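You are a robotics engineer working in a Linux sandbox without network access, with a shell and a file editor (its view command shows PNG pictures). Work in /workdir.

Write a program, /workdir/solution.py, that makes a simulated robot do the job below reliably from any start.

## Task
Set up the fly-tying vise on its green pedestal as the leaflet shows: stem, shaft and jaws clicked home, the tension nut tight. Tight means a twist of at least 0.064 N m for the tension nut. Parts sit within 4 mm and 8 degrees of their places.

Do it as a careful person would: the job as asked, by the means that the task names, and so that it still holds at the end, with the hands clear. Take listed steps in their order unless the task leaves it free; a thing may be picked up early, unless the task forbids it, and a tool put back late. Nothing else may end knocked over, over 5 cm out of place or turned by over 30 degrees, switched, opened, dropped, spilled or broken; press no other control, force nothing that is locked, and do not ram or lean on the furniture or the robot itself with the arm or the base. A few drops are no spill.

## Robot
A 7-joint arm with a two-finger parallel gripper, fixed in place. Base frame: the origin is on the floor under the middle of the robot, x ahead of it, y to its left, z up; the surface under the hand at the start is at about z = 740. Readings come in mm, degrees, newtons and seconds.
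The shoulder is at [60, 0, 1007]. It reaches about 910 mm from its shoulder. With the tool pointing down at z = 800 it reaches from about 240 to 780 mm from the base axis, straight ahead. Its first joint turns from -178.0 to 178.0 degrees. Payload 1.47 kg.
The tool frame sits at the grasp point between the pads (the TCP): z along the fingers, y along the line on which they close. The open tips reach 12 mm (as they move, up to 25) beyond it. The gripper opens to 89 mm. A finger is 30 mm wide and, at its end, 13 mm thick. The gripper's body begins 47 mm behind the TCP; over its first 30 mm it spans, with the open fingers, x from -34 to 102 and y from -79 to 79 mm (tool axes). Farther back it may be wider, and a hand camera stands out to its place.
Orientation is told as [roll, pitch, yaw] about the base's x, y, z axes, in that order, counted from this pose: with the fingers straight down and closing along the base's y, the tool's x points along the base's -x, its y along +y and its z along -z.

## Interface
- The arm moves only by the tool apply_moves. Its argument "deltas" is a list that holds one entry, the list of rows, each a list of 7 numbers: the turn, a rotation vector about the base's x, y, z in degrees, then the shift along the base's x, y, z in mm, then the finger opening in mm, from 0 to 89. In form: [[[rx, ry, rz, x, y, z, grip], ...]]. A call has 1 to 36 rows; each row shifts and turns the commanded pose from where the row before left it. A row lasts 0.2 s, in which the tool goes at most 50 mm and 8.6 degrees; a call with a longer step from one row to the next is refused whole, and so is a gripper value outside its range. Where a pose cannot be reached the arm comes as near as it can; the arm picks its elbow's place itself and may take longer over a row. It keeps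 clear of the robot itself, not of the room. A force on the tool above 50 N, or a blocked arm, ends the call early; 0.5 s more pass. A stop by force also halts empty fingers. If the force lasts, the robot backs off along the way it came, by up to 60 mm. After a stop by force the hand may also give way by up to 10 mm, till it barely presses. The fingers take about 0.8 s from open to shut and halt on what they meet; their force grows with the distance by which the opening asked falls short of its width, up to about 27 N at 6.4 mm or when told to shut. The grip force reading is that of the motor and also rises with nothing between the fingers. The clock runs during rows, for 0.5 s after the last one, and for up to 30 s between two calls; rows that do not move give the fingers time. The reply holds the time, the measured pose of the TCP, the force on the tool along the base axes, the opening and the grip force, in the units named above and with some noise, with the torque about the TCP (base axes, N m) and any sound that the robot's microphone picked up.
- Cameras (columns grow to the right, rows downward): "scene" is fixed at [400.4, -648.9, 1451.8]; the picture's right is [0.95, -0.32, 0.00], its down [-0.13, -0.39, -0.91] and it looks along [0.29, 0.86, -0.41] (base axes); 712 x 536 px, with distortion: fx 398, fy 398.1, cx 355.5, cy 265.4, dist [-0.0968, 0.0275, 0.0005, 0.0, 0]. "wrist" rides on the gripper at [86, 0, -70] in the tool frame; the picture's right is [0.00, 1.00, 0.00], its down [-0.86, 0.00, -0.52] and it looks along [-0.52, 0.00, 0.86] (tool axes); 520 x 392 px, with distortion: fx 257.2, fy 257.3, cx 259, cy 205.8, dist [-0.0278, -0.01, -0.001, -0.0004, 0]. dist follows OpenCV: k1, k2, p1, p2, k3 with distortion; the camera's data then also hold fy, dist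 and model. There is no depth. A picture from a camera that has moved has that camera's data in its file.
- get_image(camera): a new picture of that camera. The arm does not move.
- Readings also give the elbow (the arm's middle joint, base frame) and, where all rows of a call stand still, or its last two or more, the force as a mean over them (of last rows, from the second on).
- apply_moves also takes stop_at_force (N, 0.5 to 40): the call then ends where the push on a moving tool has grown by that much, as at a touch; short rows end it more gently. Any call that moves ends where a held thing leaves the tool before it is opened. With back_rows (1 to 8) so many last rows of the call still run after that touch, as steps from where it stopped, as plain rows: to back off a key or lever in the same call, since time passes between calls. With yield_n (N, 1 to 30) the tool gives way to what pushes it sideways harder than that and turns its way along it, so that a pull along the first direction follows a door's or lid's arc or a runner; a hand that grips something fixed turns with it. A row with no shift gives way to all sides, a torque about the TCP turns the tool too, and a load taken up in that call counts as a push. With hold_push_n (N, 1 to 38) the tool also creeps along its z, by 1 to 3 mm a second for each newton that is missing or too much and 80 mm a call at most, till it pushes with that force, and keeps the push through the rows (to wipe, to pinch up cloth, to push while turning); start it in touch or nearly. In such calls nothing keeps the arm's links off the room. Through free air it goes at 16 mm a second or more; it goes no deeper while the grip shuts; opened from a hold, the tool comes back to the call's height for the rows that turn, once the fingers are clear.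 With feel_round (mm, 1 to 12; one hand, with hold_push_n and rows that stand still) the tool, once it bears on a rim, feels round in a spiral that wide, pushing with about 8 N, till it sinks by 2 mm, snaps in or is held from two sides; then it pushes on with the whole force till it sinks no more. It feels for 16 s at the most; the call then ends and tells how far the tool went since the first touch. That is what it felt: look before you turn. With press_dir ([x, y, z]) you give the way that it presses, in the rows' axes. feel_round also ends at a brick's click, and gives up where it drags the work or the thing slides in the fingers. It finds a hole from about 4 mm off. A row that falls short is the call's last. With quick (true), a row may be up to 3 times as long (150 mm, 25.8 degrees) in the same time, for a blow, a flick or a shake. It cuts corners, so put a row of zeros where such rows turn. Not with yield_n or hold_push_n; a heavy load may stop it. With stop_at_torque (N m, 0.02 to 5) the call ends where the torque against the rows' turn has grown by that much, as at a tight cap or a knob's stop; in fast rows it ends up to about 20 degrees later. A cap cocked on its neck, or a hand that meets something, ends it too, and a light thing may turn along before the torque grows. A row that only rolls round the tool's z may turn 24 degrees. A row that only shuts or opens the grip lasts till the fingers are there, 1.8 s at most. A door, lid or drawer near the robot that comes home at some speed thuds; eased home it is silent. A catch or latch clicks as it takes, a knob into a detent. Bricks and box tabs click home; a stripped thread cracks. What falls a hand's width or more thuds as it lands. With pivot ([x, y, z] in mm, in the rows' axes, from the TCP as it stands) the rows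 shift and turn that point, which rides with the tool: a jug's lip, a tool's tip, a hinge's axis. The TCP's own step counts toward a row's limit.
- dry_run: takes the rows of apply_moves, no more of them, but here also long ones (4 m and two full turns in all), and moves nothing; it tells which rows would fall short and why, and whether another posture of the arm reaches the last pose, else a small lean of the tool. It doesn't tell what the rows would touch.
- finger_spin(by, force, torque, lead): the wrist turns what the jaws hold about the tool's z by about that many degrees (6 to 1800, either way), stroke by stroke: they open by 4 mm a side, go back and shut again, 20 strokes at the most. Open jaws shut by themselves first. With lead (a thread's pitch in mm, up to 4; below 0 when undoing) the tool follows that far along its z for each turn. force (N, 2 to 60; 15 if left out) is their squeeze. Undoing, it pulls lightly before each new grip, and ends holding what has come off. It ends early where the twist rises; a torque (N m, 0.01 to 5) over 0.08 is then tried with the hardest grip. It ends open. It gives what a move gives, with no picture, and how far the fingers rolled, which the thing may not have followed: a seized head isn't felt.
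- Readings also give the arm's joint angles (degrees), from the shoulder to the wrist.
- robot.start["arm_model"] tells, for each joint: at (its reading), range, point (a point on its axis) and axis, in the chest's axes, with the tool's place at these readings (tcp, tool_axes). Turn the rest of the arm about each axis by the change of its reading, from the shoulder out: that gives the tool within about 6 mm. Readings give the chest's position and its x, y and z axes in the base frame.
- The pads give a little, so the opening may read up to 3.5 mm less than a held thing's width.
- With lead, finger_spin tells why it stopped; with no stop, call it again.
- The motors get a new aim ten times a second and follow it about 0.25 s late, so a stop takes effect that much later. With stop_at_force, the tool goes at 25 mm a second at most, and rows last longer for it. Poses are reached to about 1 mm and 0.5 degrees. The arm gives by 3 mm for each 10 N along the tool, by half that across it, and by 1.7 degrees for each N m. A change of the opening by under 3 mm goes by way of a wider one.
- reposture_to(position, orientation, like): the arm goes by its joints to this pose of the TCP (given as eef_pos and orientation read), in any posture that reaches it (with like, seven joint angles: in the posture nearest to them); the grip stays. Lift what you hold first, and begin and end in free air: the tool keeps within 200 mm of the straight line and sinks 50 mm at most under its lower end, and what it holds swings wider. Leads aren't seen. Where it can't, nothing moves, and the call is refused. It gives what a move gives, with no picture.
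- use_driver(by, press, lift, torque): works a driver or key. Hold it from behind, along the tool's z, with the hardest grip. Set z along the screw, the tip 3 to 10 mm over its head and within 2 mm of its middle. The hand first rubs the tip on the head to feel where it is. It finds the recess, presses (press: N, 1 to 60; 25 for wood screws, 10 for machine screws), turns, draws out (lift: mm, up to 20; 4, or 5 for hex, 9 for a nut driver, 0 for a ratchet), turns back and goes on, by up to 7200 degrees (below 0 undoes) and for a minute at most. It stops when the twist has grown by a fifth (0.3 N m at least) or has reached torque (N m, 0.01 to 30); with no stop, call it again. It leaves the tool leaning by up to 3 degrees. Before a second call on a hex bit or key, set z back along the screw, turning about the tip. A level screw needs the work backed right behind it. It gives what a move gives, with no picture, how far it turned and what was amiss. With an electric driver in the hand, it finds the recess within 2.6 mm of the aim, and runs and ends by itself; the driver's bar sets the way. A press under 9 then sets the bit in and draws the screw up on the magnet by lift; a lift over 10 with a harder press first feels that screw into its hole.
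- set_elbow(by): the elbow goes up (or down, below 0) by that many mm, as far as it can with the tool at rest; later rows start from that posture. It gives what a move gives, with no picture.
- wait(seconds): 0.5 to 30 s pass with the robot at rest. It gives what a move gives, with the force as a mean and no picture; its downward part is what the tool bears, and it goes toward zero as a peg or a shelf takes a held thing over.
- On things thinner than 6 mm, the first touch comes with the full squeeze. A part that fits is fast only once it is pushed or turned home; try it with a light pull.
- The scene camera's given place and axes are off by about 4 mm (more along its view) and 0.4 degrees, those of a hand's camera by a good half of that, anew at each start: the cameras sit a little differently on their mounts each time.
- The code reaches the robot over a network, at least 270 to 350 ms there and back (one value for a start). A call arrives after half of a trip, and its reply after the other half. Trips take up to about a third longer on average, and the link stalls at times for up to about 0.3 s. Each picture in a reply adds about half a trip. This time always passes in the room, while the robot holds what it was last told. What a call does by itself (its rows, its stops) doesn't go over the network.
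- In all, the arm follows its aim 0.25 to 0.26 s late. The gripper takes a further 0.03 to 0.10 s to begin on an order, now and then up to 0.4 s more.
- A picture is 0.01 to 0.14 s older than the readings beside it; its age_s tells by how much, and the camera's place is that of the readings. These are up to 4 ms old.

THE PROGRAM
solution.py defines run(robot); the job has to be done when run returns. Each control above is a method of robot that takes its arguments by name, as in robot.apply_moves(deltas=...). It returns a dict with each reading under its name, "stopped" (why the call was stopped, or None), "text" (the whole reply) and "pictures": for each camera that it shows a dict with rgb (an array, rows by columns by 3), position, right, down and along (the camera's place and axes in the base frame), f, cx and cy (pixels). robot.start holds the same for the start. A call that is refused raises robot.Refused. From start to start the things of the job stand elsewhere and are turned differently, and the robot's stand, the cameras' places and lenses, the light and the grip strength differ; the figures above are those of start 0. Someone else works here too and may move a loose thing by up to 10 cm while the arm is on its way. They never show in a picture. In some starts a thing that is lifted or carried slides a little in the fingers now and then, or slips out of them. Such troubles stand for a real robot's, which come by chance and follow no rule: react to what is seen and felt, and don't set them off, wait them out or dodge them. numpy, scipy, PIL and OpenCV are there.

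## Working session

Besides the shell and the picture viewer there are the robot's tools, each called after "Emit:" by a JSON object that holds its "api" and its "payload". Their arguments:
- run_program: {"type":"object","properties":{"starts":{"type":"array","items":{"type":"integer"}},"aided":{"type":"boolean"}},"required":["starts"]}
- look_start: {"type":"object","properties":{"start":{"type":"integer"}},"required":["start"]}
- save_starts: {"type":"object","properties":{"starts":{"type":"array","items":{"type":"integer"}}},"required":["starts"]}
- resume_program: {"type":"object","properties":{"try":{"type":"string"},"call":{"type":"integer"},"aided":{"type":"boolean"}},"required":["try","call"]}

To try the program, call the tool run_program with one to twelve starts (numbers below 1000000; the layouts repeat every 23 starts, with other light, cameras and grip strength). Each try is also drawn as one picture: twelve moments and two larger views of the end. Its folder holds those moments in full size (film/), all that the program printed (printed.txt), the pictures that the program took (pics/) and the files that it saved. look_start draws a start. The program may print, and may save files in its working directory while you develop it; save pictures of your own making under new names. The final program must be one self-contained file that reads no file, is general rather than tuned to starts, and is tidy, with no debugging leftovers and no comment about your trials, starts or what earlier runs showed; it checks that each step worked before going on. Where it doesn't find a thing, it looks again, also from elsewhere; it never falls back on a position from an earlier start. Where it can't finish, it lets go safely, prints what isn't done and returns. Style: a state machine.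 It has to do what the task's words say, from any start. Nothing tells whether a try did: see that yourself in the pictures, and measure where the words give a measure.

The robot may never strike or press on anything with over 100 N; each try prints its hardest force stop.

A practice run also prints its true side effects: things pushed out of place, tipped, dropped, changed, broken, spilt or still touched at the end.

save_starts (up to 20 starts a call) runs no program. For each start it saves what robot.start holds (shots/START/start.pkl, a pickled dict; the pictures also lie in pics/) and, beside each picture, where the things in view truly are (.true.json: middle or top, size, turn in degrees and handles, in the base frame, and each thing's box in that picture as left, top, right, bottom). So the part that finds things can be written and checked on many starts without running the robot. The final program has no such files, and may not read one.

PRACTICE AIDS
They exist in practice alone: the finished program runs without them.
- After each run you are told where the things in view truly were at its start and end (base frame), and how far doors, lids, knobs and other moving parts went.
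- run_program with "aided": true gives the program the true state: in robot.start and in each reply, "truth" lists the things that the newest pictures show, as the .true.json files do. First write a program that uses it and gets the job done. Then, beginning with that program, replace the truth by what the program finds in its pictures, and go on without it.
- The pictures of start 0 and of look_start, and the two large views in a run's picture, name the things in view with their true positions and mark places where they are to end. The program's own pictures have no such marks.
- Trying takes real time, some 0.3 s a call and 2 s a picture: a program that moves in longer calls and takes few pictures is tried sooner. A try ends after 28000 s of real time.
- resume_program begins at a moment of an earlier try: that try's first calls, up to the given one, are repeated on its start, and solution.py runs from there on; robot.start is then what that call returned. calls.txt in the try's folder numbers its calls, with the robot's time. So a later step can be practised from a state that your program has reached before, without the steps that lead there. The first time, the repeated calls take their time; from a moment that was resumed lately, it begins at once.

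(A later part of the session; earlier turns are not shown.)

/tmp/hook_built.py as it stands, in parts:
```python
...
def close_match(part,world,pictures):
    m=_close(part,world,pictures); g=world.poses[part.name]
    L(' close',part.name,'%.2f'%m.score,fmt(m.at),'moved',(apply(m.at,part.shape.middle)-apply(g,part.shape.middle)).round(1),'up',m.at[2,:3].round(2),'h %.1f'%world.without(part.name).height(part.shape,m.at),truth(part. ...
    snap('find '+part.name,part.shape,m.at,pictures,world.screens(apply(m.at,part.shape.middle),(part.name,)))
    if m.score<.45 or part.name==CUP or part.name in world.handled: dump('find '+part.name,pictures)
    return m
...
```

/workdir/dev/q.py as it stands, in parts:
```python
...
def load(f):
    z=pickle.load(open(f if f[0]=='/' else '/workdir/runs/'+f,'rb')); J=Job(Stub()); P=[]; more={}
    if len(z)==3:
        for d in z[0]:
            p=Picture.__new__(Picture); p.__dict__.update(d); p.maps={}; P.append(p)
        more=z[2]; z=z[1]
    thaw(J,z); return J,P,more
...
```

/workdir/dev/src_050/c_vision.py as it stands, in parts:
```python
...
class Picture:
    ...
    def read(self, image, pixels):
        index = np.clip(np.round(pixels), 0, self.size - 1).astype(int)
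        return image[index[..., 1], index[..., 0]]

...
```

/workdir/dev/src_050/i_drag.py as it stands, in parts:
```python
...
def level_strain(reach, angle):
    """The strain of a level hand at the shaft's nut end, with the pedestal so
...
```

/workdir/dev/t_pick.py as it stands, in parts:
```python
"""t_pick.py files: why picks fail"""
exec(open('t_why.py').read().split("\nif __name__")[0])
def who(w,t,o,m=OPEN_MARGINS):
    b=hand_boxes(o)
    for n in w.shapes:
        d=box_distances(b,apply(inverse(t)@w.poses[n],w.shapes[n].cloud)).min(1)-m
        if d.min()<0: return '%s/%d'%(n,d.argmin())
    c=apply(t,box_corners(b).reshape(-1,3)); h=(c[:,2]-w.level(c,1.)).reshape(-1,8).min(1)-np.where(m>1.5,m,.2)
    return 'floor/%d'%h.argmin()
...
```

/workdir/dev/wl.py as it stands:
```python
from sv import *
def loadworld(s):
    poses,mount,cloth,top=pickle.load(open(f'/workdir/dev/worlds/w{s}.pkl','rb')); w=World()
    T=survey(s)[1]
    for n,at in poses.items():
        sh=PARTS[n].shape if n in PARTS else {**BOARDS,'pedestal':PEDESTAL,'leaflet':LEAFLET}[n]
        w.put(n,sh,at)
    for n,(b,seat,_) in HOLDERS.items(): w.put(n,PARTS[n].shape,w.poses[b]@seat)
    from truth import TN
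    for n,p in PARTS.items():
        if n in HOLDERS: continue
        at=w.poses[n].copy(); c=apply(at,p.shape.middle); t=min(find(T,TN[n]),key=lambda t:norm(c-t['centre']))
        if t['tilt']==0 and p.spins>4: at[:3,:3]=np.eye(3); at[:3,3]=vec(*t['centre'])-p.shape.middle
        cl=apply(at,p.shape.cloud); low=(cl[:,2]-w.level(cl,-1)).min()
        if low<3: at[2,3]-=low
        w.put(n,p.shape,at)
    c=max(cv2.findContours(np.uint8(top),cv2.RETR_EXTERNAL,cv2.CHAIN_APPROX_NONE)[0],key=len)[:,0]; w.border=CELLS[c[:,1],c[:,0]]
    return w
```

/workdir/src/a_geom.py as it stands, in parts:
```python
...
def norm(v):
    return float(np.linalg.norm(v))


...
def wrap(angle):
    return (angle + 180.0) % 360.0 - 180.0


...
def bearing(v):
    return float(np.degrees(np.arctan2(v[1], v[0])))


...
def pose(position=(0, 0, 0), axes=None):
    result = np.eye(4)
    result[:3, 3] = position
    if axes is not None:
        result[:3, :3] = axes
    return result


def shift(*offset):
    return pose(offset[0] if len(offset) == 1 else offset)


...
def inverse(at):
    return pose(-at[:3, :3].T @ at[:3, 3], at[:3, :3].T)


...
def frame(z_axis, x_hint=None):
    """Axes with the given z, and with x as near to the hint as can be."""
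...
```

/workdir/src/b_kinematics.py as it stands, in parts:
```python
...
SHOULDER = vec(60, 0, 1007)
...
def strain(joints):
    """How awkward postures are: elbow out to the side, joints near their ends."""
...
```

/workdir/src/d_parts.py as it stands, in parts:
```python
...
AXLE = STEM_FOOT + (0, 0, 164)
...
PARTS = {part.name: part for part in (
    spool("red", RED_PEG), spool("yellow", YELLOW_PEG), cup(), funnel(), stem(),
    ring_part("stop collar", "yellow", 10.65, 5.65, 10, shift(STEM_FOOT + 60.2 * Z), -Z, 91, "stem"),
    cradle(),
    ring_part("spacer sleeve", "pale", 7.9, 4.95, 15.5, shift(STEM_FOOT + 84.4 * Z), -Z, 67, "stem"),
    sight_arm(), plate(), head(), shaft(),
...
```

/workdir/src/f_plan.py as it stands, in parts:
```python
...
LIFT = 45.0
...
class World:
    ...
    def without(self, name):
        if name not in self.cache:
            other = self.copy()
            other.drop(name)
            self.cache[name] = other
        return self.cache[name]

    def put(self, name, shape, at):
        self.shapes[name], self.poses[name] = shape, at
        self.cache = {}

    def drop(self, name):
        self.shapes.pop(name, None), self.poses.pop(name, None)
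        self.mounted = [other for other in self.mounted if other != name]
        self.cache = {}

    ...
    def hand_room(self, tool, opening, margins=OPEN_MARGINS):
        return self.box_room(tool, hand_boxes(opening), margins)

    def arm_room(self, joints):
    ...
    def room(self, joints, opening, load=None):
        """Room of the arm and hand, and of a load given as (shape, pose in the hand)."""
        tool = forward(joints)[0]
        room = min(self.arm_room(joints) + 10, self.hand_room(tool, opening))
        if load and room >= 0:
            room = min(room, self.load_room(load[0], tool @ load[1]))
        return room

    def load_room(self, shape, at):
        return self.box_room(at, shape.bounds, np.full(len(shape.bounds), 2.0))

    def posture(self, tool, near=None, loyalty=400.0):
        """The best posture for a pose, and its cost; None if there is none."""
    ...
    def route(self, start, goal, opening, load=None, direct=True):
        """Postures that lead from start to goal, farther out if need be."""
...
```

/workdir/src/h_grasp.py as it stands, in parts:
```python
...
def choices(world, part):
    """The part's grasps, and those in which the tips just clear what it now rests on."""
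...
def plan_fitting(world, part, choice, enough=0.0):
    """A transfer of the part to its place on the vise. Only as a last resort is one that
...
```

```bash
cd /workdir/dev; grep -n "SETBACK\|^DROP\|GIVEUP" ../runs/051_start133/log.txt | tail -32 | cut -c1-150; echo; grep -n "no place to look" ../runs/051_start12[25]/log.txt | cut -c1-150 | head
```

```text
601:DROP 576 sight plate f 0.25 from [ 322.  612. 1094.]
793:! SETBACK 752 carry sight plate it slipped out of the fingers
894:! SETBACK 847 take sight plate it slipped out of the fingers
963:! SETBACK 922 carry sight plate it slipped out of the fingers
1048:GIVEUP 1000 sight plate [([259.0, 548.0, 756.0], [84.0, 2.0, 62.0])]
1142:DROP 1088 shaft f 0.00 from [732. 137. 798.]
1268:DROP 1210 washer f 0.68 from [ 478.  324. 1079.]
1539:DROP 1471 tension nut f 0.00 from [585. 146. 796.]
1617:! SETBACK 1542 check shaft there is no place to look from
1722:! SETBACK 1639 check shaft there is no place to look from
1749:! SETBACK 1641 survey shaft there is no place to look from
1757:! SETBACK 1642 check shaft there is no place to look from
1766:! SETBACK 1643 check shaft there is no place to look from
1790:! SETBACK 1644 survey shaft there is no place to look from
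1798:! SETBACK 1645 check shaft there is no place to look from
1807:! SETBACK 1646 check shaft there is no place to look from
1833:! SETBACK 1647 survey shaft there is no place to look from
1842:! SETBACK 1648 check shaft there is no place to look from
1852:! SETBACK 1649 check shaft there is no place to look from
1878:! SETBACK 1650 survey shaft there is no place to look from
1887:! SETBACK 1651 check shaft there is no place to look from
1896:! SETBACK 1652 check shaft there is no place to look from
1897:GIVEUP 1652 shaft [([470.0, 365.0, 905.0], [15.0, 45.0, 84.0])]

../runs/051_start122/log.txt:1362:! SETBACK 1300 check shaft there is no place to look from
../runs/051_start125/log.txt:1774:! SETBACK 1684 aim jaws there is no place to look from
../runs/051_start125/log.txt:1779:! SETBACK 1685 aim jaws there is no place to look from
../runs/051_start125/log.txt:1784:! SETBACK 1686 aim jaws there is no place to look from
../runs/051_start125/log.txt:1789:! SETBACK 1687 aim jaws there is no place to look from
../runs/051_start125/log.txt:1794:! SETBACK 1688 aim jaws there is no place to look from
../runs/051_start125/log.txt:1799:! SETBACK 1689 aim jaws there is no place to look from
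../runs/051_start125/log.txt:1804:! SETBACK 1690 aim jaws there is no place to look from
../runs/051_start125/log.txt:1809:! SETBACK 1691 aim jaws there is no place to look from
../runs/051_start125/log.txt:1814:! SETBACK 1692 aim jaws there is no place to look from
```

```bash
cd /workdir/dev; sed -n '1575,1622p;1712,1730p' ../runs/051_start133/log.txt | sed 's/  */ /g' | cut -c1-230; echo ------; sed -n '1755,1780p' ../runs/051_start125/log.txt | sed 's/  */ /g' | cut -c1-230
```

```text
 1504 repos t 2920.5 [544.1, 130.2, 899.4] F [-0.2, -0.3, 0.0] op 88.4 
 1506 repos t 2923.5 [572.6, 179.8, 901.1] F [0.0, -0.1, 0.2] op 88.4 
 1508 repos t 2926.1 [620.7, 117.8, 899.5] F [0.6, 1.8, -0.2] op 88.4 
 1510 repos t 2929.2 [588.0, 148.0, 906.7] F [0.9, -0.2, 0.5] op 88.4 
 1512 repos t 2931.6 [569.8, 186.9, 899.8] F [0.0, -0.2, 0.3] op 88.4 
 hunt ['tension nut'] ['[584.9 146.7 755.6] r[ 0.2 1.6 -6.7]']
> 1513 find tension nut cpu 449
 1514 repos t 2936.4 [599.9, 85.1, 791.1] F [0.3, 0.1, 0.2] op 88.4 
 1516 repos t 2938.8 [589.8, 112.6, 807.8] F [0.5, -0.4, 0.1] op 88.4 
 1517 repos t 2941.2 [580.3, 130.8, 878.2] F [-0.4, 0.6, 0.3] op 88.4 
 1518 repos t 2942.3 [580.5, 129.3, 829.1] F [0.8, 0.0, -0.4] op 88.4 
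 1520 repos t 2946.0 [557.4, 175.9, 866.2] F [0.4, 0.3, 0.0] op 88.4 
 1521 repos t 2947.9 [556.3, 177.2, 817.8] F [0.4, 0.3, 0.3] op 88.4 
 board head board moved [-0.1 -0.1 -0. ] [ 0. -0. -0.2]
 close tension nut 0.59 [585.3 146.3 755.8] r[ 0. -0. 0.2] moved [ 0.2 -0.4 0.2] up [0. 0. 1.] h 7.8 err [ 0.3 -0.7 -0.2] 3
> 1522 plan tension nut cpu 451
 plan fit g0.5 c0.9 lean 0/90 short 0 w 21.3 [ 0. 0. 28.2] r[ 0. 180. 0.] up [ 0.5 -0.9 0. ] 0s
> 1522 take tension nut cpu 451
 1523 apply {sum: [0.0, 0.0, 0.0], n: 1, grip: 30.3} t 2951.5 [556.2, 177.1, 817.5] F [0.4, 0.5, 0.7] op 30.1 
 1524 repos t 2953.9 [586.3, 145.3, 830.1] F [0.4, 0.7, 0.8] op 30.1 
 measure tension nut 0.65 moved [-0.4 -0.4 -0.1] [ 0.2 -0. -0. ] err [-0.2 -1.1 -0.3] 1
 1526 apply {stop_at_force: 4, sum: [0.0, 0.0, -45.0], n: 16, grip: 30.3} t 2958.5 [585.4, 146.5, 783.7] F [1.0, -0.4, 0.2] op 30.1 
 1527 apply {sum: [0.0, 0.0, 0.0], n: 1, grip: 0.0} t 2960.5 [585.4, 146.7, 784.3] F [0.8, -1.5, 2.9] op 22.0 
 1529 apply {stop_at_force: 8, sum: [0.0, 0.0, 45.0], n: 16, grip: 0.0} t 2965.2 [584.8, 146.1, 829.2] F [0.9, -0.2, 0.0] op 22.0 left 115.8 side [-177.5 78.8 120.1] 
> 1529 carry tension nut cpu 451
 1530 repos t 2967.5 [631.9, 172.3, 848.7] F [-0.2, -0.7, 0.8] op 22.0 
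 1531 repos t 2969.2 [588.2, 227.5, 900.6] F [1.4, -0.8, -1.1] op 22.0 
 1532 repos t 2970.6 [543.6, 253.3, 938.5] F [0.3, 0.3, -0.5] op 22.0 
 1533 repos t 2972.0 [489.1, 270.0, 983.1] F [0.6, 0.3, -0.5] op 22.0 
 1534 repos t 2973.3 [427.0, 269.9, 1030.2] F [-0.1, -0.1, -0.6] op 22.0 
 1535 repos t 2974.7 [427.4, 269.8, 970.2] F [-0.4, 0.0, -1.0] op 22.0 
 1536 repos t 2975.9 [427.7, 270.7, 920.5] F [0.0, -0.3, -0.7] op 22.0 
 slid False true [-1. 0.2 -0.1] 0.63
 1538 repos t 2978.2 [436.7, 293.5, 919.7] F [-0.2, 0.5, 1.0] op 22.0 
> 1538 put_on tension nut cpu 452
 1539 apply {hold_push_n: 3, sum: [0.0, 0.0, 0.0], n: 8, grip: 0.0} t 2980.6 [439.3, 300.6, 920.1] F [-1.0, -3.0, 0.0] op 22.0 left 4.7 side [ 0.6 -0.3 0.4] 
> 1539 tighten tension nut cpu 452
 1540 apply {hold_push_n: 1.5, sum: [0.0, 0.0, 0.0], n: 4, grip: 0.0} t 2982.3 [439.5, 300.5, 920.2] F [-2.2, -2.1, 0.5] op 22.0 left 5.1 side [ 0.3 -0.1 0.6] 
 1541 finge {by: 540, force: 15, torque: 0.15, lead: 0.7} t 2988.2 [440.8, 301.3, 918.3] F [0.0, 0.2, 1.1] op 21.7 heard: pop | fingers rolled: 90.0 | strokes: 2 | stopped: it has come off its thread and is still held
 1542 apply {stop_at_force: 8, sum: [-18.0, -41.2, 0.6], n: 9, grip: 21.7} t 2990.8 [423.4, 259.5, 919.9] F [0.7, 1.4, -0.1] op 21.7 
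> 1542 choose tension nut cpu 452
> 1542 check shaft cpu 452
! SETBACK 1542 check shaft there is no place to look from
> 1542 recover shaft cpu 455
 1543 wait {seconds: 0.5} t 2994.7 [423.4, 259.7, 920.0] F [-0.5, -0.1, 0.7] op 21.7 
> 1543 choose shaft cpu 455
> 1543 check shaft cpu 455
 1544 repos t 2997.1 [417.9, 238.8, 902.7] F [-0.6, -0.3, -0.4] op 21.7 
 1634 finge {by: 540, force: 15, torque: 0.15, lead: 0.7} t 3231.8 [441.4, 300.3, 920.1] F [-0.3, 0.1, 0.0] op 32.0 fingers rolled: 540.0 | strokes: 8
 1635 repos t 3232.9 [440.7, 300.8, 920.5] F [-0.5, -0.5, 0.3] op 32.0 
 1636 finge {by: 540, force: 15, torque: 0.15, lead: 0.7} t 3269.7 [440.3, 298.6, 919.2] F [-0.3, 0.3, -0.4] op 32.8 fingers rolled: 540.0 | strokes: 4
 1637 repos t 3270.8 [439.8, 299.9, 918.7] F [0.0, 0.1, 0.1] op 32.8 
 1638 finge {by: 540, force: 15, torque: 0.15, lead: 0.7} t 3272.6 [439.8, 299.9, 918.6] F [0.2, -0.3, -0.1] op 0.0 heard: pop | fingers rolled: 0.0 | strokes: 0 | stopped: the grip shut on nothing
 1639 apply {stop_at_force: 8, sum: [-18.1, -41.2, 0.4], n: 9, grip: 0.0} t 3275.3 [420.6, 258.6, 919.6] F [0.2, 0.1, 0.9] op 0.0 
> 1639 choose tension nut cpu 463
> 1639 check shaft cpu 463
 1639 reposture_to REFUSED it found no way there; nothing moved {'position': array([335. , 242.1, 877.8]), 'orientation': array([ 80.7, -30.5, -0.2]), 'like': array([-87.6, 62.2, 84. , 163.7, 63.4, 22.8, 85.1])}
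 1639 reposture_to REFUSED it found no way there; nothing moved {'position': array([335. , 242.1, 877.8]), 'orientation': array([ 80.7, -30.5, -0.2]), 'like': array([-87.6, 62.2, 84. , 163.7, 63.4, 22.8, 85.1])}
! SETBACK 1639 check shaft there is no place to look from
> 1639 recover shaft cpu 465
 1640 wait {seconds: 0.5} t 3280.0 [420.8, 258.7, 919.7] F [-0.4, -0.3, 0.0] op 0.0 
 1641 apply {sum: [0.0, 0.0, 0.0], n: 1, grip: 9.0} t 3281.3 [420.8, 258.7, 919.7] F [-0.4, -0.5, -0.6] op 8.1 
> 1641 survey shaft cpu 465
 1641 reposture_to REFUSED it found no way there; nothing moved {'position': array([335.3, 243. , 876.7]), 'orientation': array([ 80.6, -30.5, -0. ]), 'like': array([-87.2, 63. , 83.7, 163.6, 62.6, 22. , 85.5])}
 1641 reposture_to REFUSED it found no way there; nothing moved {'position': array([335.3, 243. , 876.7]), 'orientation': array([ 80.6, -30.5, -0. ]), 'like': array([-87.2, 63. , 83.7, 163.6, 62.6, 22. , 85.5])}
 1641 reposture_to REFUSED it found no way there; nothing moved {'position': array([335.3, 243. , 876.7]), 'orientation': array([ 80.6, -30.5, -0. ]), 'like': array([-87.2, 63. , 83.7, 163.6, 62.6, 22. , 85.5])}
 1641 reposture_to REFUSED it found no way there; nothing moved {'position': array([335.3, 243. , 876.7]), 'orientation': array([ 80.6, -30.5, -0. ]), 'like': array([-87.2, 63. , 83.7, 163.6, 62.6, 22. , 85.5])}
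------
 1670 apply {sum: [0.0, 0.0, 0.0], n: 1, grip: 26.9} t 3196.7 [366.1, -212.0, 833.3] F [0.2, 0.4, -0.8] op 26.3 
 1671 repos t 3198.2 [343.1, -242.2, 865.2] F [-0.2, -0.4, -0.4] op 26.3 
 1672 repos t 3199.4 [314.5, -279.2, 903.4] F [0.6, -1.0, -0.6] op 26.3 
 1673 repos t 3200.7 [276.0, -326.4, 955.4] F [0.2, -0.1, -0.6] op 26.3 
 1674 repos t 3203.2 [345.3, -264.6, 896.1] F [-0.7, -0.9, 0.7] op 26.3 
 1675 repos t 3205.6 [362.2, -226.6, 837.2] F [-0.4, -0.6, -0.4] op 26.3 
 1676 repos t 3208.0 [329.1, -206.5, 787.1] F [0.3, 0.7, -0.7] op 26.3 
 measure jaws 0.63 moved [-0. 0.4 0.2] [ 0.1 -0.1 0.5] err [-1.3 1. -0.5] 1
 1678 apply {stop_at_force: 4, sum: [35.0, 3.9, -18.9], n: 14, grip: 26.9} t 3212.3 [362.8, -201.6, 768.2] F [0.0, 0.4, -0.3] op 26.3 
 1679 apply {stop_at_force: 2, sum: [4.4, 0.5, -5.1], n: 10, grip: 26.9} t 3214.6 [364.8, -202.7, 765.7] F [0.6, -0.6, 0.8] op 26.3 stopped in row 7: the force on the tool changed by as much as was asked; the commanded pose now li
 1680 apply {sum: [0.0, 0.0, 0.0], n: 1, grip: 0.0} t 3216.1 [364.6, -202.3, 765.8] F [-0.5, -0.6, -0.8] op 17.9 
 1682 apply {stop_at_force: 8, sum: [0.0, 0.0, 45.0], n: 16, grip: 0.0} t 3220.7 [365.4, -202.1, 809.0] F [-0.2, 0.3, -0.7] op 17.9 left 115.8 side [-4.6 1.1 95.3] 
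> 1682 carry jaws cpu 464
! SETBACK 1682 carry jaws no clear way for the arm
> 1682 recover jaws cpu 464
 1683 wait {seconds: 0.5} t 3222.3 [365.3, -202.2, 808.8] F [0.5, -0.2, 0.2] op 17.9 left 115.9 side [-4.3 1. 95.8] 
 1684 apply {stop_at_force: 5, sum: [-0.2, -0.5, 0.8], n: 1, grip: 0.0} t 3223.4 [365.2, -203.2, 812.1] F [-0.2, 0.3, -0.6] op 17.9 left 116.8 side [-3.7 0.9 94.5] 
> 1684 choose jaws cpu 464
> 1684 aim jaws cpu 464
! SETBACK 1684 aim jaws there is no place to look from
> 1684 recover jaws cpu 465
 1685 wait {seconds: 0.5} t 3225.4 [365.3, -203.1, 812.2] F [-1.0, -0.2, -1.0] op 17.9 left 117.5 side [-4.3 1. 94. ] 
> 1685 choose jaws cpu 465
> 1685 aim jaws cpu 465
! SETBACK 1685 aim jaws there is no place to look from
> 1685 recover jaws cpu 465
```

```bash
cd /workdir/dev; cat ../src/i_drag.py; for d in ../runs/04[789]_* ../runs/05[01]_*; do echo "$(basename $d): $(grep ' finge ' $d/log.txt | sed 's/.*op \([0-9.]*\) */\1 /; s/fingers rolled: //; s/ | strokes:/s/; s/stopped: //; s/it ends at the torque asked for/T/' | cut -c1-44 | tr '\n' ';')"; done | cut -c1-260
```

```text
# ---------------------------------------------------------------------------
# Planning how to slide the pedestal so that the hand can reach both ends of
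# the shaft. It is too heavy to lift; pulled sideways at a handle, it swings
# about a point on the far side of its middle.
# ---------------------------------------------------------------------------


@dataclass(eq=False)
class Handle:
    spot: np.ndarray        # where the finger tips go
    across: np.ndarray
    width: float

    @property
    def outward(self):
        return unit(self.spot * (1, 1, 0))

    def swing(self, angle):
        return turn(Z, angle, -105 * self.outward)

    def tools(self):
        return [pose(self.spot + tip_reach(self.width) * Z, frame(-Z, side * np.cross(self.across, Z)))
                for side in (1, -1)]


AT_SOCKET = Handle(vec(*SOCKET[:2], 19), Y, 21.8)
AT_RING = Handle(vec(*RING[:2], 17.4), unit(np.cross(Z, RING)), 25.6)
DRAGS = ([(handle, handle.swing(angle)) for handle in (AT_SOCKET, AT_RING) for angle in (6, -6)]
         + [(AT_SOCKET, shift(step * AT_SOCKET.outward)) for step in (12, -12)])


@cache
def level_strain(reach, angle):
    """The strain of a level hand at the shaft's nut end, with the pedestal so
    far from the shoulder and turned so far from its line."""
    pedestal = shift(SHOULDER[0] + reach, 0, TABLE) @ turn(Z, angle)
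    found = [reachable(World(), tool, [tool @ shift(0, 0, -60)]) for side in (Z, -Z)
             for tool in [pedestal @ pose(AXLE + 50 * X, frame(-X, side))]]
    return min([each[0] for each in found if each] + [99])


def well_turned(at, tolerance):
    line = (at[:3, 3] - SHOULDER)[:2]
    angle = abs(wrap(bearing(at[:3, 0]) - bearing(line)))
    return norm(apply(at, AXLE + 300 * X)[:2] - MAST) > 220 and all(
        level_strain(15 * round(norm(line) / 15), 3 * round((angle + off) / 3)) < 1.5
        for off in (-tolerance, 0, tolerance))


def awkward_parts(world, at, names):
    """Those of the named parts that could not be put on with the pedestal there, or a little nearer to them."""
    world = world.copy()
    world.move("pedestal", at)
    for part in PARTS.values():
        if part.name not in world.mounted:
            if part.name in names and part.name in world.poses:
                nearer = world.copy()
                nearer.move("pedestal", shift(12 * unit((world.poses[part.name] - at)[:3, 3] * (1, 1, 0))) @ at)
                if not all(plan_fitting(each, part, grasps(part), np.inf) for each in (nearer, world)):
                    yield part.name
            world.mount(part.name, at @ part.goal)


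def plan_drags(world):
    """The least dragging that turns the pedestal well and leaves the holders
    in reach: the steps as (handle, pose after it), and the parts in the way."""
    start = world.poses["pedestal"]
    loose = [name for name in PARTS if name in world.poses and name not in world.mounted and not world.in_holder(name)]
    held = [name for name in HOLDERS if world.in_holder(name)]
    fixed = world.copy()
    for name in loose:
        fixed.drop(name)
    clouds = [np.vstack([fixed.cloud(("pedestal", *world.mounted)), world.border])]
    clouds += [apply(world.poses[name], world.shapes[name].cloud) for name in loose]
    owners = np.repeat(np.arange(len(clouds)), [len(cloud) for cloud in clouds])
    points = np.vstack(clouds)
    keep = np.unique(np.c_[np.round(points / (6, 6, 30)), owners], axis=0, return_index=True)[1]
    keep = keep[np.linalg.norm(points[keep] - start[:3, 3], axis=1) < 420]
    points, owners = points[keep], owners[keep]

    def clearances(at, handle):
        local = apply(inverse(at), points)
        beside = np.linalg.norm(np.maximum(np.abs(local[:, :2]) - PEDESTAL_SIZE[:2] / 2, 0), axis=1)
        hand = np.linalg.norm(local[:, :2] - handle.spot[:2], axis=1) - 80
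        return np.where(local[:, 2] > 70, hand, beside)

    queue, visited, refused = [(0.0, 0, start, [], frozenset())], set(), []
    while queue and len(visited) < 40000 and len(refused) < 15:
        cost, _, at, steps, touched = heapq.heappop(queue)
        if well_turned(at, 12 if steps else 6) and not any(
                np.less(gap(at, other), (25, 10)).all() for other, _ in refused):
            plan = steps, [loose[owner - 1] for owner in touched]
            if not any(awkward_parts(fixed, at, held)):
                return plan
            refused.append((at, plan))
        for handle, motion in DRAGS:
            there = at @ motion
            key = (*np.round(there[:2, 3] / 8), round(bearing(there[:3, 0]) / 3), handle)
            if key in visited:
                continue
            visited.add(key)
            distances, before = clearances(there, handle), clearances(at, handle)
            room = distances[owners == 0].min(initial=99)
            if room >= min(12, before[owners == 0].min(initial=99) + 0.5):
                now = touched | set(owners[(distances < 14) & (owners > 0)])
                more = 1 + 3 * (not steps or steps[-1][0] is not handle) + 10 * len(now - touched) + max(0, 22 - room) / 6
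                heapq.heappush(queue, (cost + more, len(visited), there, steps + [(handle, there)], now))
    return refused[0][1] if refused else ([], [])
047_start13: 32.3 540.0s 4;32.3 540.0s 4;32.7 540.0s 4;31.5 497.0s 5 | the twist at the wrist rose ;
047_start14:  | 102.0s 2 | it has come off its thread and;32.8 540.0s 4;34.2 540.0s 4;33.5 540.0s 4;33.5 434.0s 5 | the twist at the wrist rose ;
047_start15: 31.7 540.0s 4;31.7 540.0s 4;31.7 540.0s 4;31.7 540.0s 4;31.7 2.0s 2 | the twist at the wrist rose to;
047_start16: 32.8 540.0s 5;32.8 540.0s 4;31.5 540.0s 4;31.5 540.0s 4;31.5 11.0s 2 | the twist at the wrist rose t;
047_start17: 33.7 540.0s 5;33.1 540.0s 5;32.8 540.0s 5;31.7 540.0s 5;31.7 11.0s 2 | the twist at the wrist rose t;
047_start9: 32.9 540.0s 4;32.9 540.0s 5;32.9 540.0s 5;31.7 494.0s 6 | the twist at the wrist rose ;
048_start102: 
048_start104: 
048_start18: 
048_start19: 31.6 540.0s 4;31.6 540.0s 4;31.6 540.0s 4;31.6 540.0s 4;32.1 2.0s 2 | the twist at the wrist rose to;
048_start20: 31.6 540.0s 4;31.6 540.0s 5;31.6 540.0s 5;31.6 540.0s 5;31.6 2.0s 2 | the twist at the wrist rose to;
048_start21: 33.7 540.0s 5;32.9 540.0s 5;32.9 540.0s 5;32.2 501.0s 6 | the twist at the wrist rose ;
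048_start22: 31.6 540.0s 4;31.6 540.0s 4;31.6 540.0s 4;31.6 510.0s 5 | the twist at the wrist rose ;
049_start102: 
049_start112: 
050_start0: 31.8 540.0s 4;31.8 540.0s 4;31.8 540.0s 4;31.8 508.0s 5 | the twist at the wrist rose ;
050_start1: 32.9 540.0s 5;32.9 540.0s 5;33.8 540.0s 5;32.8 540.0s 5;32.8 2.0s 2 | the twist at the wrist rose to;
050_start2: 33.8 540.0s 4;32.9 540.0s 4;32.9 540.0s 4;32.9 540.0s 4;31.6 11.0s 2 | the twist at the wrist rose t;
050_start3: 31.6 540.0s 5;31.6 540.0s 4;31.6 540.0s 5;31.6 540.0s 5;31.6 2.0s 2 | the twist at the wrist rose to;
050_start4: 32.7 540.0s 4;32.7 540.0s 5;31.7 540.0s 5;31.7 540.0s 5;31.7 11.0s 2 | the twist at the wrist rose t;
050_start5: 33.0 540.0s 4;33.0 540.0s 5;33.0 540.0s 5;33.0 540.0s 5;33.5 39.0s 2 | the twist at the wrist rose t;
051_start121: 31.7 540.0s 4;31.7 540.0s 5;31.7 540.0s 5;31.7 540.0s 5;32.0 2.0s 2 | the twist at the wrist rose to;
051_start122: 33.7 540.0s 4;31.7 540.0s 4;31.7 540.0s 4;31.7 540.0s 4;32.0 12.0s 2 | the twist at the wrist rose t;
051_start123:  | 105.0s 2 | it has come off its thread and; | 349.0s 3 | it has come off its thread and;32.7 540.0s 5;32.8 540.0s 5;32.6 540.0s 5;33.4 103.0s 3 | the twist at the wrist rose ;
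051_start125: 32.8 540.0s 4;32.8 540.0s 4;32.8 540.0s 5;34.2 540.0s 5;33.7 18.0s 2 | the twist at the wrist rose t;
051_start126: 31.4 540.0s 5;31.4 540.0s 5;31.4 540.0s 5;31.4 540.0s 5;31.4 2.0s 2 | the twist at the wrist rose to;
051_start127: 31.7 540.0s 4;31.7 540.0s 4;31.7 540.0s 4;31.7 540.0s 4;32.1 2.0s 2 | the twist at the wrist rose to;
051_start133:  | 90.0s 2 | it has come off its thread and ;32.0 540.0s 4;32.0 540.0s 8;32.8 540.0s 4; | 0.0s 0 | the grip shut on nothing;
```

```bash
cd /workdir/dev; for d in 047_start14 051_start123 051_start133 050_start0; do echo == $d; awk '/^> [0-9]* put_on tension nut/{p=1} p' ../runs/$d/log.txt | grep -v "^> .* \(choose\|recover\)" | sed 's/  */ /g; s/sum: \[0.0, 0.0, 0.0\], //; s/{by: 540, force: 15, torque: 0.15, lead: 0.7}//' | cut -c1-215 | head -$( [ $d = 050_start0 ] && echo 8 || echo 12); done; sed -n '1622,1712p' ../runs/051_start133/log.txt | grep -v "repos.* op [0-9.]* $" | sed 's/  */ /g; s/sum: \[0.0, 0.0, 0.0\], //; s/{by: 540, force: 15, torque: 0.15, lead: 0.7}//' | cut -c1-200
```

```text
== 047_start14
> 1186 put_on tension nut cpu 180
 1187 apply {hold_push_n: 3, n: 8, grip: 0.0} t 2196.1 [348.9, 330.1, 919.3] F [-2.5, 3.3, 0.5] op 21.5 left 3.9 side [0.1 0. 0.2] 
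> 1187 tighten tension nut cpu 180
 1188 finge {by: 540, force: 15, torque: 0.15, lead: 1} t 2202.2 [351.8, 326.6, 919.5] F [0.6, 1.0, 0.9] op 21.5 heard: pop | fingers rolled: 102.0 | strokes: 2 | stopped: it has come off its thread and is still hel
 1189 apply {stop_at_force: 8, sum: [-18.7, 41.0, -0.1], n: 9, grip: 21.5} t 2204.9 [331.7, 367.7, 920.0] F [0.4, 0.0, -0.3] op 21.5 
> 1189 check shaft cpu 180
 1190 repos t 2206.4 [332.9, 368.8, 969.0] F [0.6, 0.9, -0.2] op 21.5 
 1191 repos t 2207.6 [331.2, 369.1, 1029.7] F [0.6, -0.1, 0.3] op 21.5 
 1192 repos t 2209.0 [333.0, 369.5, 1109.5] F [0.0, -0.4, 0.7] op 21.5 
 1193 repos t 2211.1 [409.4, 246.8, 1024.7] F [0.6, 0.0, 0.3] op 21.5 
 1194 repos t 2213.2 [445.1, 225.3, 1108.5] F [0.3, 0.3, 0.0] op 21.5 
 1195 repos t 2214.6 [443.5, 226.0, 1027.7] F [-0.2, -0.1, -0.4] op 21.5 
== 051_start123
> 1730 put_on tension nut cpu 467
 1731 apply {hold_push_n: 3, n: 8, grip: 0.0} t 3233.3 [322.6, 397.8, 920.8] F [-0.8, 4.2, 0.0] op 21.7 left 4.8 side [ 0.2 0.1 -0.1] 
> 1731 tighten tension nut cpu 467
 1732 apply {hold_push_n: 1.5, n: 4, grip: 0.0} t 3235.0 [323.0, 398.1, 920.8] F [-2.3, 0.9, 0.4] op 21.7 left 4.6 side [-0.1 -0.1 0.1] 
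 1733 finge  t 3241.1 [322.6, 397.4, 920.5] F [0.6, -0.6, 0.4] op 21.7 heard: pop | fingers rolled: 105.0 | strokes: 2 | stopped: it has come off its thread and is still held
 1734 apply {stop_at_force: 8, sum: [-24.4, 37.8, 0.4], n: 9, grip: 21.7} t 3243.8 [297.9, 436.0, 921.0] F [0.5, 0.2, 0.2] op 21.7 
> 1734 check shaft cpu 467
 1735 repos t 3246.3 [297.8, 435.4, 971.8] F [0.4, -0.1, 0.0] op 21.7 
 1736 repos t 3247.5 [297.9, 435.9, 1031.9] F [-0.2, 0.7, -0.2] op 21.7 
 1737 repos t 3248.7 [298.5, 434.8, 1111.5] F [-0.1, 0.3, 1.0] op 21.7 
 1738 repos t 3250.8 [404.4, 317.0, 983.8] F [0.2, 0.7, -0.6] op 21.7 
 1739 repos t 3252.9 [430.7, 307.9, 1028.3] F [-0.6, 0.0, 0.0] op 21.7 
== 051_start133
> 1538 put_on tension nut cpu 452
 1539 apply {hold_push_n: 3, n: 8, grip: 0.0} t 2980.6 [439.3, 300.6, 920.1] F [-1.0, -3.0, 0.0] op 22.0 left 4.7 side [ 0.6 -0.3 0.4] 
> 1539 tighten tension nut cpu 452
 1540 apply {hold_push_n: 1.5, n: 4, grip: 0.0} t 2982.3 [439.5, 300.5, 920.2] F [-2.2, -2.1, 0.5] op 22.0 left 5.1 side [ 0.3 -0.1 0.6] 
 1541 finge  t 2988.2 [440.8, 301.3, 918.3] F [0.0, 0.2, 1.1] op 21.7 heard: pop | fingers rolled: 90.0 | strokes: 2 | stopped: it has come off its thread and is still held
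 1542 apply {stop_at_force: 8, sum: [-18.0, -41.2, 0.6], n: 9, grip: 21.7} t 2990.8 [423.4, 259.5, 919.9] F [0.7, 1.4, -0.1] op 21.7 
> 1542 check shaft cpu 452
! SETBACK 1542 check shaft there is no place to look from
 1543 wait {seconds: 0.5} t 2994.7 [423.4, 259.7, 920.0] F [-0.5, -0.1, 0.7] op 21.7 
> 1543 check shaft cpu 455
 1544 repos t 2997.1 [417.9, 238.8, 902.7] F [-0.6, -0.3, -0.4] op 21.7 
 1545 repos t 2998.6 [402.0, 214.5, 918.8] F [-0.7, 0.1, -0.3] op 21.7 
== 050_start0
> 978 put_on tension nut cpu 278
 979 apply {hold_push_n: 3, n: 8, grip: 0.0} t 1879.4 [151.7, 381.2, 920.0] F [-4.7, -0.1, 0.4] op 20.5 left 3.5 side [0.1 0.4 0.1] 
> 979 tighten tension nut cpu 278
 980 apply {hold_push_n: 1.5, n: 4, grip: 0.0} t 1881.1 [151.5, 381.1, 919.9] F [-1.5, 0.7, -0.6] op 20.5 left 4.1 side [ 0. 0.2 -0.4] 
 981 finge  t 1917.8 [151.8, 380.8, 920.7] F [0.0, 0.3, -1.0] op 31.8 fingers rolled: 540.0 | strokes: 4
 982 repos t 1918.9 [152.6, 381.2, 919.7] F [0.8, 0.5, -0.9] op 31.8 
 983 finge  t 1955.4 [152.3, 380.1, 919.3] F [-0.4, 0.8, 0.0] op 31.8 fingers rolled: 540.0 | strokes: 4
 984 repos t 1956.4 [152.9, 381.0, 921.4] F [-0.1, 0.1, 0.6] op 31.8 
 1558 apply {n: 1, grip: 89.0} t 3025.9 [516.0, 241.8, 927.9] F [-0.4, -0.2, -0.2] op 88.4 
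 measure pedestal 0.56 moved [ 0.1 -0.1 -0. ] [ 0. -0. -0.1] err [-0.1 0.4 -0.2] 3
 measure bobbin cradle 0.51 moved [ 0. -0. -0.1] [-0. 0. -0.1] rel [ 0.4 -0.3 0.1] r[ 0.4 -3.8 1.1] err [ 0.4 0.1 -0.6] 3
 measure sight arm 0.55 moved [ 0. 0. -0.] [-0.1 0. -0.2] rel [ 0.4 -0.3 0.5] r[-1.8 -3.1 1.1] err [-0.2 -0.8 -0.1] 3
 measure shaft 0.42 moved [0.7 1.6 0.4] [ 3.1 5.3 -1.2] rel [-2. -0.1 -0.5] r[-5.9 0.2 -1.5] err [-0.8 -1. -0.4] 3
> 1577 regrip shaft cpu 459
 1578 apply {n: 1, grip: 30.4} t 3056.2 [437.6, 391.2, 972.7] F [-0.9, 0.1, -0.3] op 30.5 
 1583 apply {stop_at_force: 4, sum: [0.0, -0.4, -45.0], n: 15, grip: 30.4} t 3067.6 [479.6, 390.0, 918.6] F [0.2, 0.0, -0.2] op 30.5 
 1584 apply {n: 1, grip: 0.0} t 3069.0 [479.9, 390.0, 918.9] F [1.6, -0.6, 0.2] op 14.9 
> 1585 put_on shaft cpu 459
 1586 apply {hold_push_n: 3, n: 4, grip: 0.0} t 3071.3 [479.6, 389.2, 920.6] F [2.0, 1.1, 0.8] op 14.9 left -0.1 side [ 0.1 -0. -1.6] heard: snap
> 1586 let_go shaft cpu 459
 1587 apply {n: 1, grip: 24.2} t 3072.6 [479.3, 389.1, 920.2] F [-0.1, -0.5, 0.3] op 24.1 
 1588 apply {stop_at_force: 8, sum: [-0.1, 0.1, 45.0], n: 9, grip: 24.2} t 3075.3 [478.9, 387.1, 964.7] F [-1.0, 0.0, -0.5] op 24.1 
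> 1588 choose shaft cpu 459
> 1588 check tension nut cpu 459
 1592 apply {n: 1, grip: 89.0} t 3083.2 [411.2, 395.7, 932.2] F [-0.5, -0.3, -0.9] op 88.9 
 measure pedestal 0.58 moved [-0.4 -0.1 -0. ] [-0. -0. 0.1] err [-0.5 0.3 -0.2] 3
 measure tension nut 0.53 moved [-1.8 -4.2 -0.6] [ 1.1 -0.5 0.2] rel [ 4.4 -0.4 -1.1] r[ 0.2 0.7 -0.1] err [-0.3 0.4 -0.2] 3
> 1615 regrip tension nut cpu 462
 1616 apply {n: 1, grip: 30.3} t 3122.2 [495.6, 323.2, 983.7] F [-0.1, -0.2, 0.3] op 29.7 
 1628 apply {stop_at_force: 4, sum: [18.1, 41.2, -0.3], n: 15, grip: 30.3} t 3143.4 [440.0, 299.2, 920.1] F [0.6, 0.1, 0.5] op 29.7 
 1629 apply {n: 1, grip: 0.0} t 3144.9 [440.0, 298.8, 920.1] F [0.1, 0.9, 0.1] op 21.5 
> 1630 put_on tension nut cpu 462
> 1630 tighten tension nut cpu 462
 1631 apply {hold_push_n: 1.5, n: 4, grip: 0.0} t 3147.1 [439.6, 299.7, 920.3] F [-1.3, -1.9, 1.0] op 20.2 left 4.1 side [-0.3 0.1 0.2] 
 1632 finge  t 3176.4 [439.8, 300.2, 920.7] F [-0.6, -0.2, 0.1] op 32.0 fingers rolled: 540.0 | strokes: 4
 1634 finge  t 3231.8 [441.4, 300.3, 920.1] F [-0.3, 0.1, 0.0] op 32.0 fingers rolled: 540.0 | strokes: 8
```

```bash
cd /workdir/dev; cat > t_nut.py <<'E'
exec(open('q.py').read())
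import os
for d in sorted(glob.glob('/workdir/runs/04[78]_*')+glob.glob('/workdir/runs/05[01]_*')):
    fs=sorted(glob.glob(d+'/ck*.pkl'))
    if not fs: continue
    J=load(fs[-1])[0]; w=J.world
    if 'crank' not in w.mounted: continue
    at=w.poses['pedestal']; line=(at[:3,3]-SHOULDER)[:2]; ang=wrap(bearing(at[:3,0])-bearing(line))
    out=[]
    for side in (Z,-Z):
        tool=at@pose(AXLE+50*X,frame(-X,side)); f=w.without('tension nut').posture(tool)
        out.append('%s %.1f'%(f[0].round().astype(int),f[1]) if f else '-')
    log=open(d+'/log.txt').read()
    print(os.path.basename(d)[:12].ljust(12),'r %.0f a %4.0f'%(norm(line),ang),*out,'pops',sum('pop' in l for l in log.split('\n') if ' finge ' in l))
E
OMP_NUM_THREADS=1 python t_nut.py | sed 's/  */ /g'
```

```text
047_start13 r 481 a -91 [ -11 50 6 83 60 114 -138] 0.2 [-11 50 6 83 60 114 42] 0.2 pops 0
047_start14 r 426 a 80 [ 74 47 -1 87 -51 123 146] 0.2 [ 74 47 -1 87 -51 123 -34] 0.2 pops 1
047_start15 r 541 a -101 [ -2 49 9 86 66 104 -136] 0.3 [ -2 49 9 86 66 104 44] 0.3 pops 0
047_start16 r 447 a -81 [ -14 55 4 74 55 122 -138] 0.2 [-14 55 4 74 55 122 42] 0.2 pops 0
047_start17 r 563 a -146 [ -2 47 18 129 -77 -76 2] 0.7 [ 1 16 18 142 108 78 20] 0.8 pops 0
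047_start9 r 443 a 95 [104 38 -3 104 -57 112 148] 0.2 [104 38 -3 104 -57 112 -32] 0.2 pops 0
048_start19 r 410 a 80 [100 45 -6 91 -47 120 146] 0.1 [ 95 45 0 90 -49 122 -32] 0.1 pops 0
048_start20 r 457 a -81 [ -36 57 5 71 55 122 -136] 0.2 [-36 57 5 71 55 122 44] 0.2 pops 0
048_start21 r 524 a 141 [ 58 44 -16 138 84 -79 2] 0.9 [ 23 10 17 151 -103 89 -20] 0.8 pops 0
048_start22 r 481 a -142 [-36 49 28 137 -95 -69 0] 0.9 [ 10 10 -14 151 97 90 20] 0.8 pops 0
050_start0 r 434 a 109 - [ 71 35 44 123 -74 123 -20] 0.8 pops 0
050_start1 r 573 a -151 [-27 46 20 135 -69 -76 -4] 0.7 [-16 13 12 146 117 77 18] 0.9 pops 0
050_start2 r 412 a -79 [ -46 51 4 81 51 122 -142] 0.2 [-46 51 4 81 51 122 38] 0.2 pops 0
050_start3 r 505 a -139 [ -12 14 3 144 95 87 -158] 0.8 [-12 14 3 144 95 87 22] 0.6 pops 0
050_start4 r 463 a 81 [ 74 52 -7 80 -52 120 140] 0.2 [ 74 52 -7 80 -52 120 -40] 0.2 pops 0
050_start5 r 597 a 111 [ 91 42 -12 99 -73 94 140] 0.4 [ 91 42 -12 99 -73 94 -40] 0.4 pops 0
051_start122 r 405 a -128 [ -30 14 13 144 73 94 -158] 0.6 [-30 14 13 144 73 94 22] 0.4 pops 0
051_start123 r 462 a 80 [ 84 53 -5 78 -52 122 140] 0.2 [ 84 53 -5 78 -52 122 -40] 0.2 pops 2
051_start125 r 380 a 92 [ 46 34 -13 112 -47 110 150] 0.2 [ 40 34 -6 111 -49 112 -28] 0.2 pops 0
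051_start126 r 438 a -90 [ -4 46 8 91 55 113 -142] 0.2 [ -4 46 8 91 55 113 38] 0.2 pops 0
051_start127 r 461 a 86 [ 77 48 -7 88 -53 117 142] 0.2 [ 77 48 -7 88 -53 117 -38] 0.2 pops 0
051_start133 r 578 a -158 [ -9 45 25 143 -56 -79 -14] 0.8 [ 6 9 13 151 130 75 14] 1.2 pops 2
```

```bash
cd /workdir/dev; ls ../runs/051_start125/*.pkl | tail -5; grep "^ plan\|^ close" ../runs/051_start125/log.txt | tail -3 | cut -c1-200; cat > t_stuck.py <<'E'
exec(open('t_pick.py').read().split("\nif __name__")[0])
f=sorted(glob.glob('/workdir/runs/051_start125/p*find_jaws.pkl'))[-1]
J,P,_=load(f); w=J.world; p=PARTS['jaws']; m=close_match(p,w,P); w.put(p.name,p.shape,m.at)
T=plan_fitting(w,p,choices(w,p)); print(T.grasp.width,T.cost,T.above.round(),T.before.round())
tool=T.at@T.grasp.tool; held=inverse(T.grasp.tool); w.drop('jaws'); ld=(p.shape,held)
up=shift(LIFT*Z)@tool; q=w.posture(up,T.above,20.)[0]; print(q.round(),up[:3,3].round(),up[:3,2].round(2),w.room(q,17.9,ld),w.arm_room(q),who(w,up,17.9))
for nm,way in (('up',Z),('back',-up[:3,2])):
    for l in (15,30,50,110):
        t=shift(l*way)@up; fnd=w.posture(t,q,20.); print(nm,l,w.hand_room(t,17.9).round(1),w.load_room(p.shape,t@held).round(1),who(w,t,17.9),fnd and (fnd[0].round(),round(fnd[1],1),strain(fnd[0]).round(1)))
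t=time.time(); print(len(w.route(q,T.before,17.9,ld)),time.time()-t)
E
OMP_NUM_THREADS=1 python t_stuck.py
```

```text
../runs/051_start125/p1493_find_tension_nut.pkl
../runs/051_start125/p1506_held_tension_nut.pkl
../runs/051_start125/p1534_find_tension_nut.pkl
../runs/051_start125/p1656_hunt.pkl
../runs/051_start125/p1669_find_jaws.pkl
 plan fit g0.1 c0.2 lean 1/1 short 0 w 17.9 [-17.5  -3.1  24.2] r[  0. 180.   0.] up [ 0. -0.  1.] 0s
 close jaws 0.61 [ 394.1 -195.7  749.4] r[  1.4 -36.7   6.8] moved [-0.8 -0.4  1. ] up [ 0.6  -0.01  0.8 ] h 0.0 no truth 3
 plan fit g1.7 c3.3 lean 62/25 short 3 w 17.9 [-11.6  -3.1  29.3] r[175.7   0.   39. ] up [-0. -0.  1.] 1s
17.9 3.272563023740956 [  -0.   16.  -66.  163.  104.   73. -166.] [ -25.  -10.   -7.  137.   25.   64. -124.]
[   1.    4.  -59.  162.  107.   59. -162.] [ 368. -202.  811.] [ 0.88  0.1  -0.47] 6.416774369555183 57.78848823874273 floor/2
up 15 2.3 18.6 floor/2 (array([   1.,   -4.,  -59.,  162.,  103.,   52., -160.]), np.float64(2.6), np.float64(2.2))
up 30 -1.6 14.7 sight plate/5 (array([   8.,  -15.,  -66.,  163.,   99.,   42., -158.]), np.float64(3.2), np.float64(2.3))
up 50 -3.2 13.3 sight plate/5 (array([  -6.,  -18.,  -50.,  164.,   96.,   40., -152.]), np.float64(3.0), np.float64(1.9))
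up 110 -1.8 9.1 sight plate/5 (array([-13.,  21., -63., 156., -84., -78.,  16.]), np.float64(11.3), np.float64(1.8))Traceback (most recent call last):
  File "/workdir/dev/t_stuck.py", line 9, in <module>
    t=shift(l*way)@up; fnd=w.posture(t,q,20.); print(nm,l,w.hand_room(t,17.9).round(1),w.load_room(p.shape,t@held).round(1),who(w,t,17.9),fnd and (fnd[0].round(),round(fnd[1],1),strain(fnd[0]).round(1)))
                                                                                       ^^^^^^^^^^^^^^^^^^^^^^^^^^^^^^^^^
AttributeError: 'float' object has no attribute 'round'
```

```bash
cd /workdir/dev; cat > t_ls.py <<'E'
exec(open('q.py').read())
A=list(range(60,181,9))
print('    ',*['%5d'%a for a in A])
for r in range(360,661,30): print(r,*['%5.1f'%min(level_strain(r,a),9) for a in A])
E
OMP_NUM_THREADS=1 python t_ls.py; for d in ../runs/04[78]_* ../runs/05[01]_*; do echo -n "$(basename $d | sed 's/start//'):$(grep '^ drags' $d/log.txt | head -1 | cut -d' ' -f3) "; done; cat t_sim.py | head -40
```

```text
        60    69    78    87    96   105   114   123   132   141   150   159   168   177
360   0.1   0.1   0.1   0.1   0.1   0.2   0.2   0.3   0.8   1.4   9.0   9.0   9.0   9.0
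390   9.0   0.1   0.1   0.1   0.2   0.2   0.2   0.3   0.8   1.3   9.0   9.0   9.0   9.0
420   9.0   0.1   0.1   0.2   0.2   0.2   0.2   0.3   0.7   1.1   9.0   9.0   9.0   9.0
450   9.0   9.0   0.2   0.2   0.2   0.2   0.3   0.4   0.5   1.0   1.6   9.0   9.0   9.0
480   9.0   9.0   0.2   0.2   0.2   0.3   0.3   0.4   0.6   1.0   1.3   9.0   9.0   9.0
510   9.0   9.0   9.0   0.2   0.2   0.3   0.3   0.4   0.9   1.0   1.1   9.0   9.0   9.0
540   9.0   9.0   9.0   0.2   0.3   0.3   0.4   0.5   1.0   0.8   0.9   9.0   9.0   9.0
570   9.0   9.0   9.0   9.0   0.3   0.3   0.4   0.6   0.5   0.7   0.7   1.2   9.0   9.0
600   9.0   9.0   9.0   9.0   0.3   0.3   0.4   0.6   0.6   0.7   0.6   0.9   1.5   3.7
630   9.0   9.0   9.0   9.0   0.3   0.3   0.4   0.6   0.6   0.6   0.6   0.7   1.1   2.3
660   9.0   9.0   9.0   9.0   9.0   0.4   0.4   0.6   0.6   0.6   0.5   0.6   0.8   1.5
047_13: 047_14:RRRRRRRSSSSSSS 047_15:RR 047_16: 047_17:SS 047_9: 048_102: 048_104: 048_18: 048_19: 048_20:RRRRSSSSSSSSSS 048_21:SSSSSS 048_22:SSSSSSSSS 050_0:SSSSSSSSSSSSSSSSSS 050_1:SSS 050_2:RRRRRRSSSSSSS 050_3:SS 050_4:SSSSSSSSSS 050_5:SS 051_121: 051_122:SSSSSSSS 051_123:SSSSSSSSSS 051_125: 051_126: 051_127:SSSS 051_133:SSSSS from wl import *
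import sys
def desc(T):
    tool=T.at@T.grasp.tool; return 'g%.1f c%.1f l%.0f/%.0f%s'%(T.grasp.cost,T.cost,angle_between(tool[:3,2],-Z),angle_between((T.goal@T.grasp.tool)[:3,2],-Z),' s%d'%T.short if T.short else '')
def park(w,n,avoid,out):
    if not can_take(w,PARTS[n]):
        t=time.time(); S=plan_stroke(w,PARTS[n]); out.append('SLIDE %s %s %.0fs'%(n,S and (round(angle_between(S[0][:3,2],-Z)),S[2].round()),time.time()-t))
        if S: w.move(n,shift(S[2])@w.poses[n])
    t=time.time();T=plan_parking(w,PARTS[n],grasps(PARTS[n]),avoid); out.append('PARK %s %s %.0fs'%(n,desc(T) if T else 'FAIL',time.time()-t))
    if T: w.put(n,PARTS[n].shape,T.goal)
def sim(w,s):
    out=[]; t0=time.time()
    for n,p in PARTS.items():
        if n=='stem':
            t=time.time(); steps,block=plan_drags(w)
            at=steps[-1][1] if steps else w.poses['pedestal']; line=at[:3,3]-SHOULDER
            out.append('DRAG %s ->r%.0f a%.0f %s %.0fs'%(''.join('S' if h is AT_SOCKET else 'R' for h,_ in steps),norm(line[:2]),wrap(bearing(at[:3,0])-bearing(line)),'' if well_turned(at,6) else 'NOT WELL',time.time()-t))
            for b in block: park(w,b,[w.poses['pedestal']]+[a for _,a in steps],out)
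            w.move('pedestal',at)
            for b in list(awkward_parts(w,w.poses['pedestal'],[m for m in PARTS if not w.in_holder(m)])): park(w,b,[w.poses['pedestal']],out)
        t=time.time(); T=plan_fitting(w,p,grasps(p))
        if not T and not can_take(w,p):
            b=blocker(w,p,can_take,apply(w.poses[n],p.mark)); out.append('blocker %s %.0fs'%(b,time.time()-t))
            if b: park(w,b,[w.poses['pedestal']],out); T=plan_fitting(w,p,grasps(p))
        if not T and not can_place(w,p):
            b=blocker(w,p,can_place,w.goal(p)[0][:3,3]); out.append('pblocker %s %.0fs'%(b,time.time()-t))
            if b: park(w,b,[w.poses['pedestal']],out); T=plan_fitting(w,p,grasps(p))
        for k in range(2):
            if not T:
                park(w,n,[w.poses['pedestal']],out); T=plan_fitting(w,p,grasps(p))
        if not T or T.cost>2.2 or time.time()-t>8: out.append('%s %s %.0fs'%(n,desc(T) if T else 'FAIL',time.time()-t))
        w.mount(n,w.goal(p)[0])
    print(s,'%.0fs'%(time.time()-t0),' | '.join(out),flush=True)
if __name__=='__main__':
    for s in map(int,sys.argv[1:]): sim(loadworld(s),s)
```

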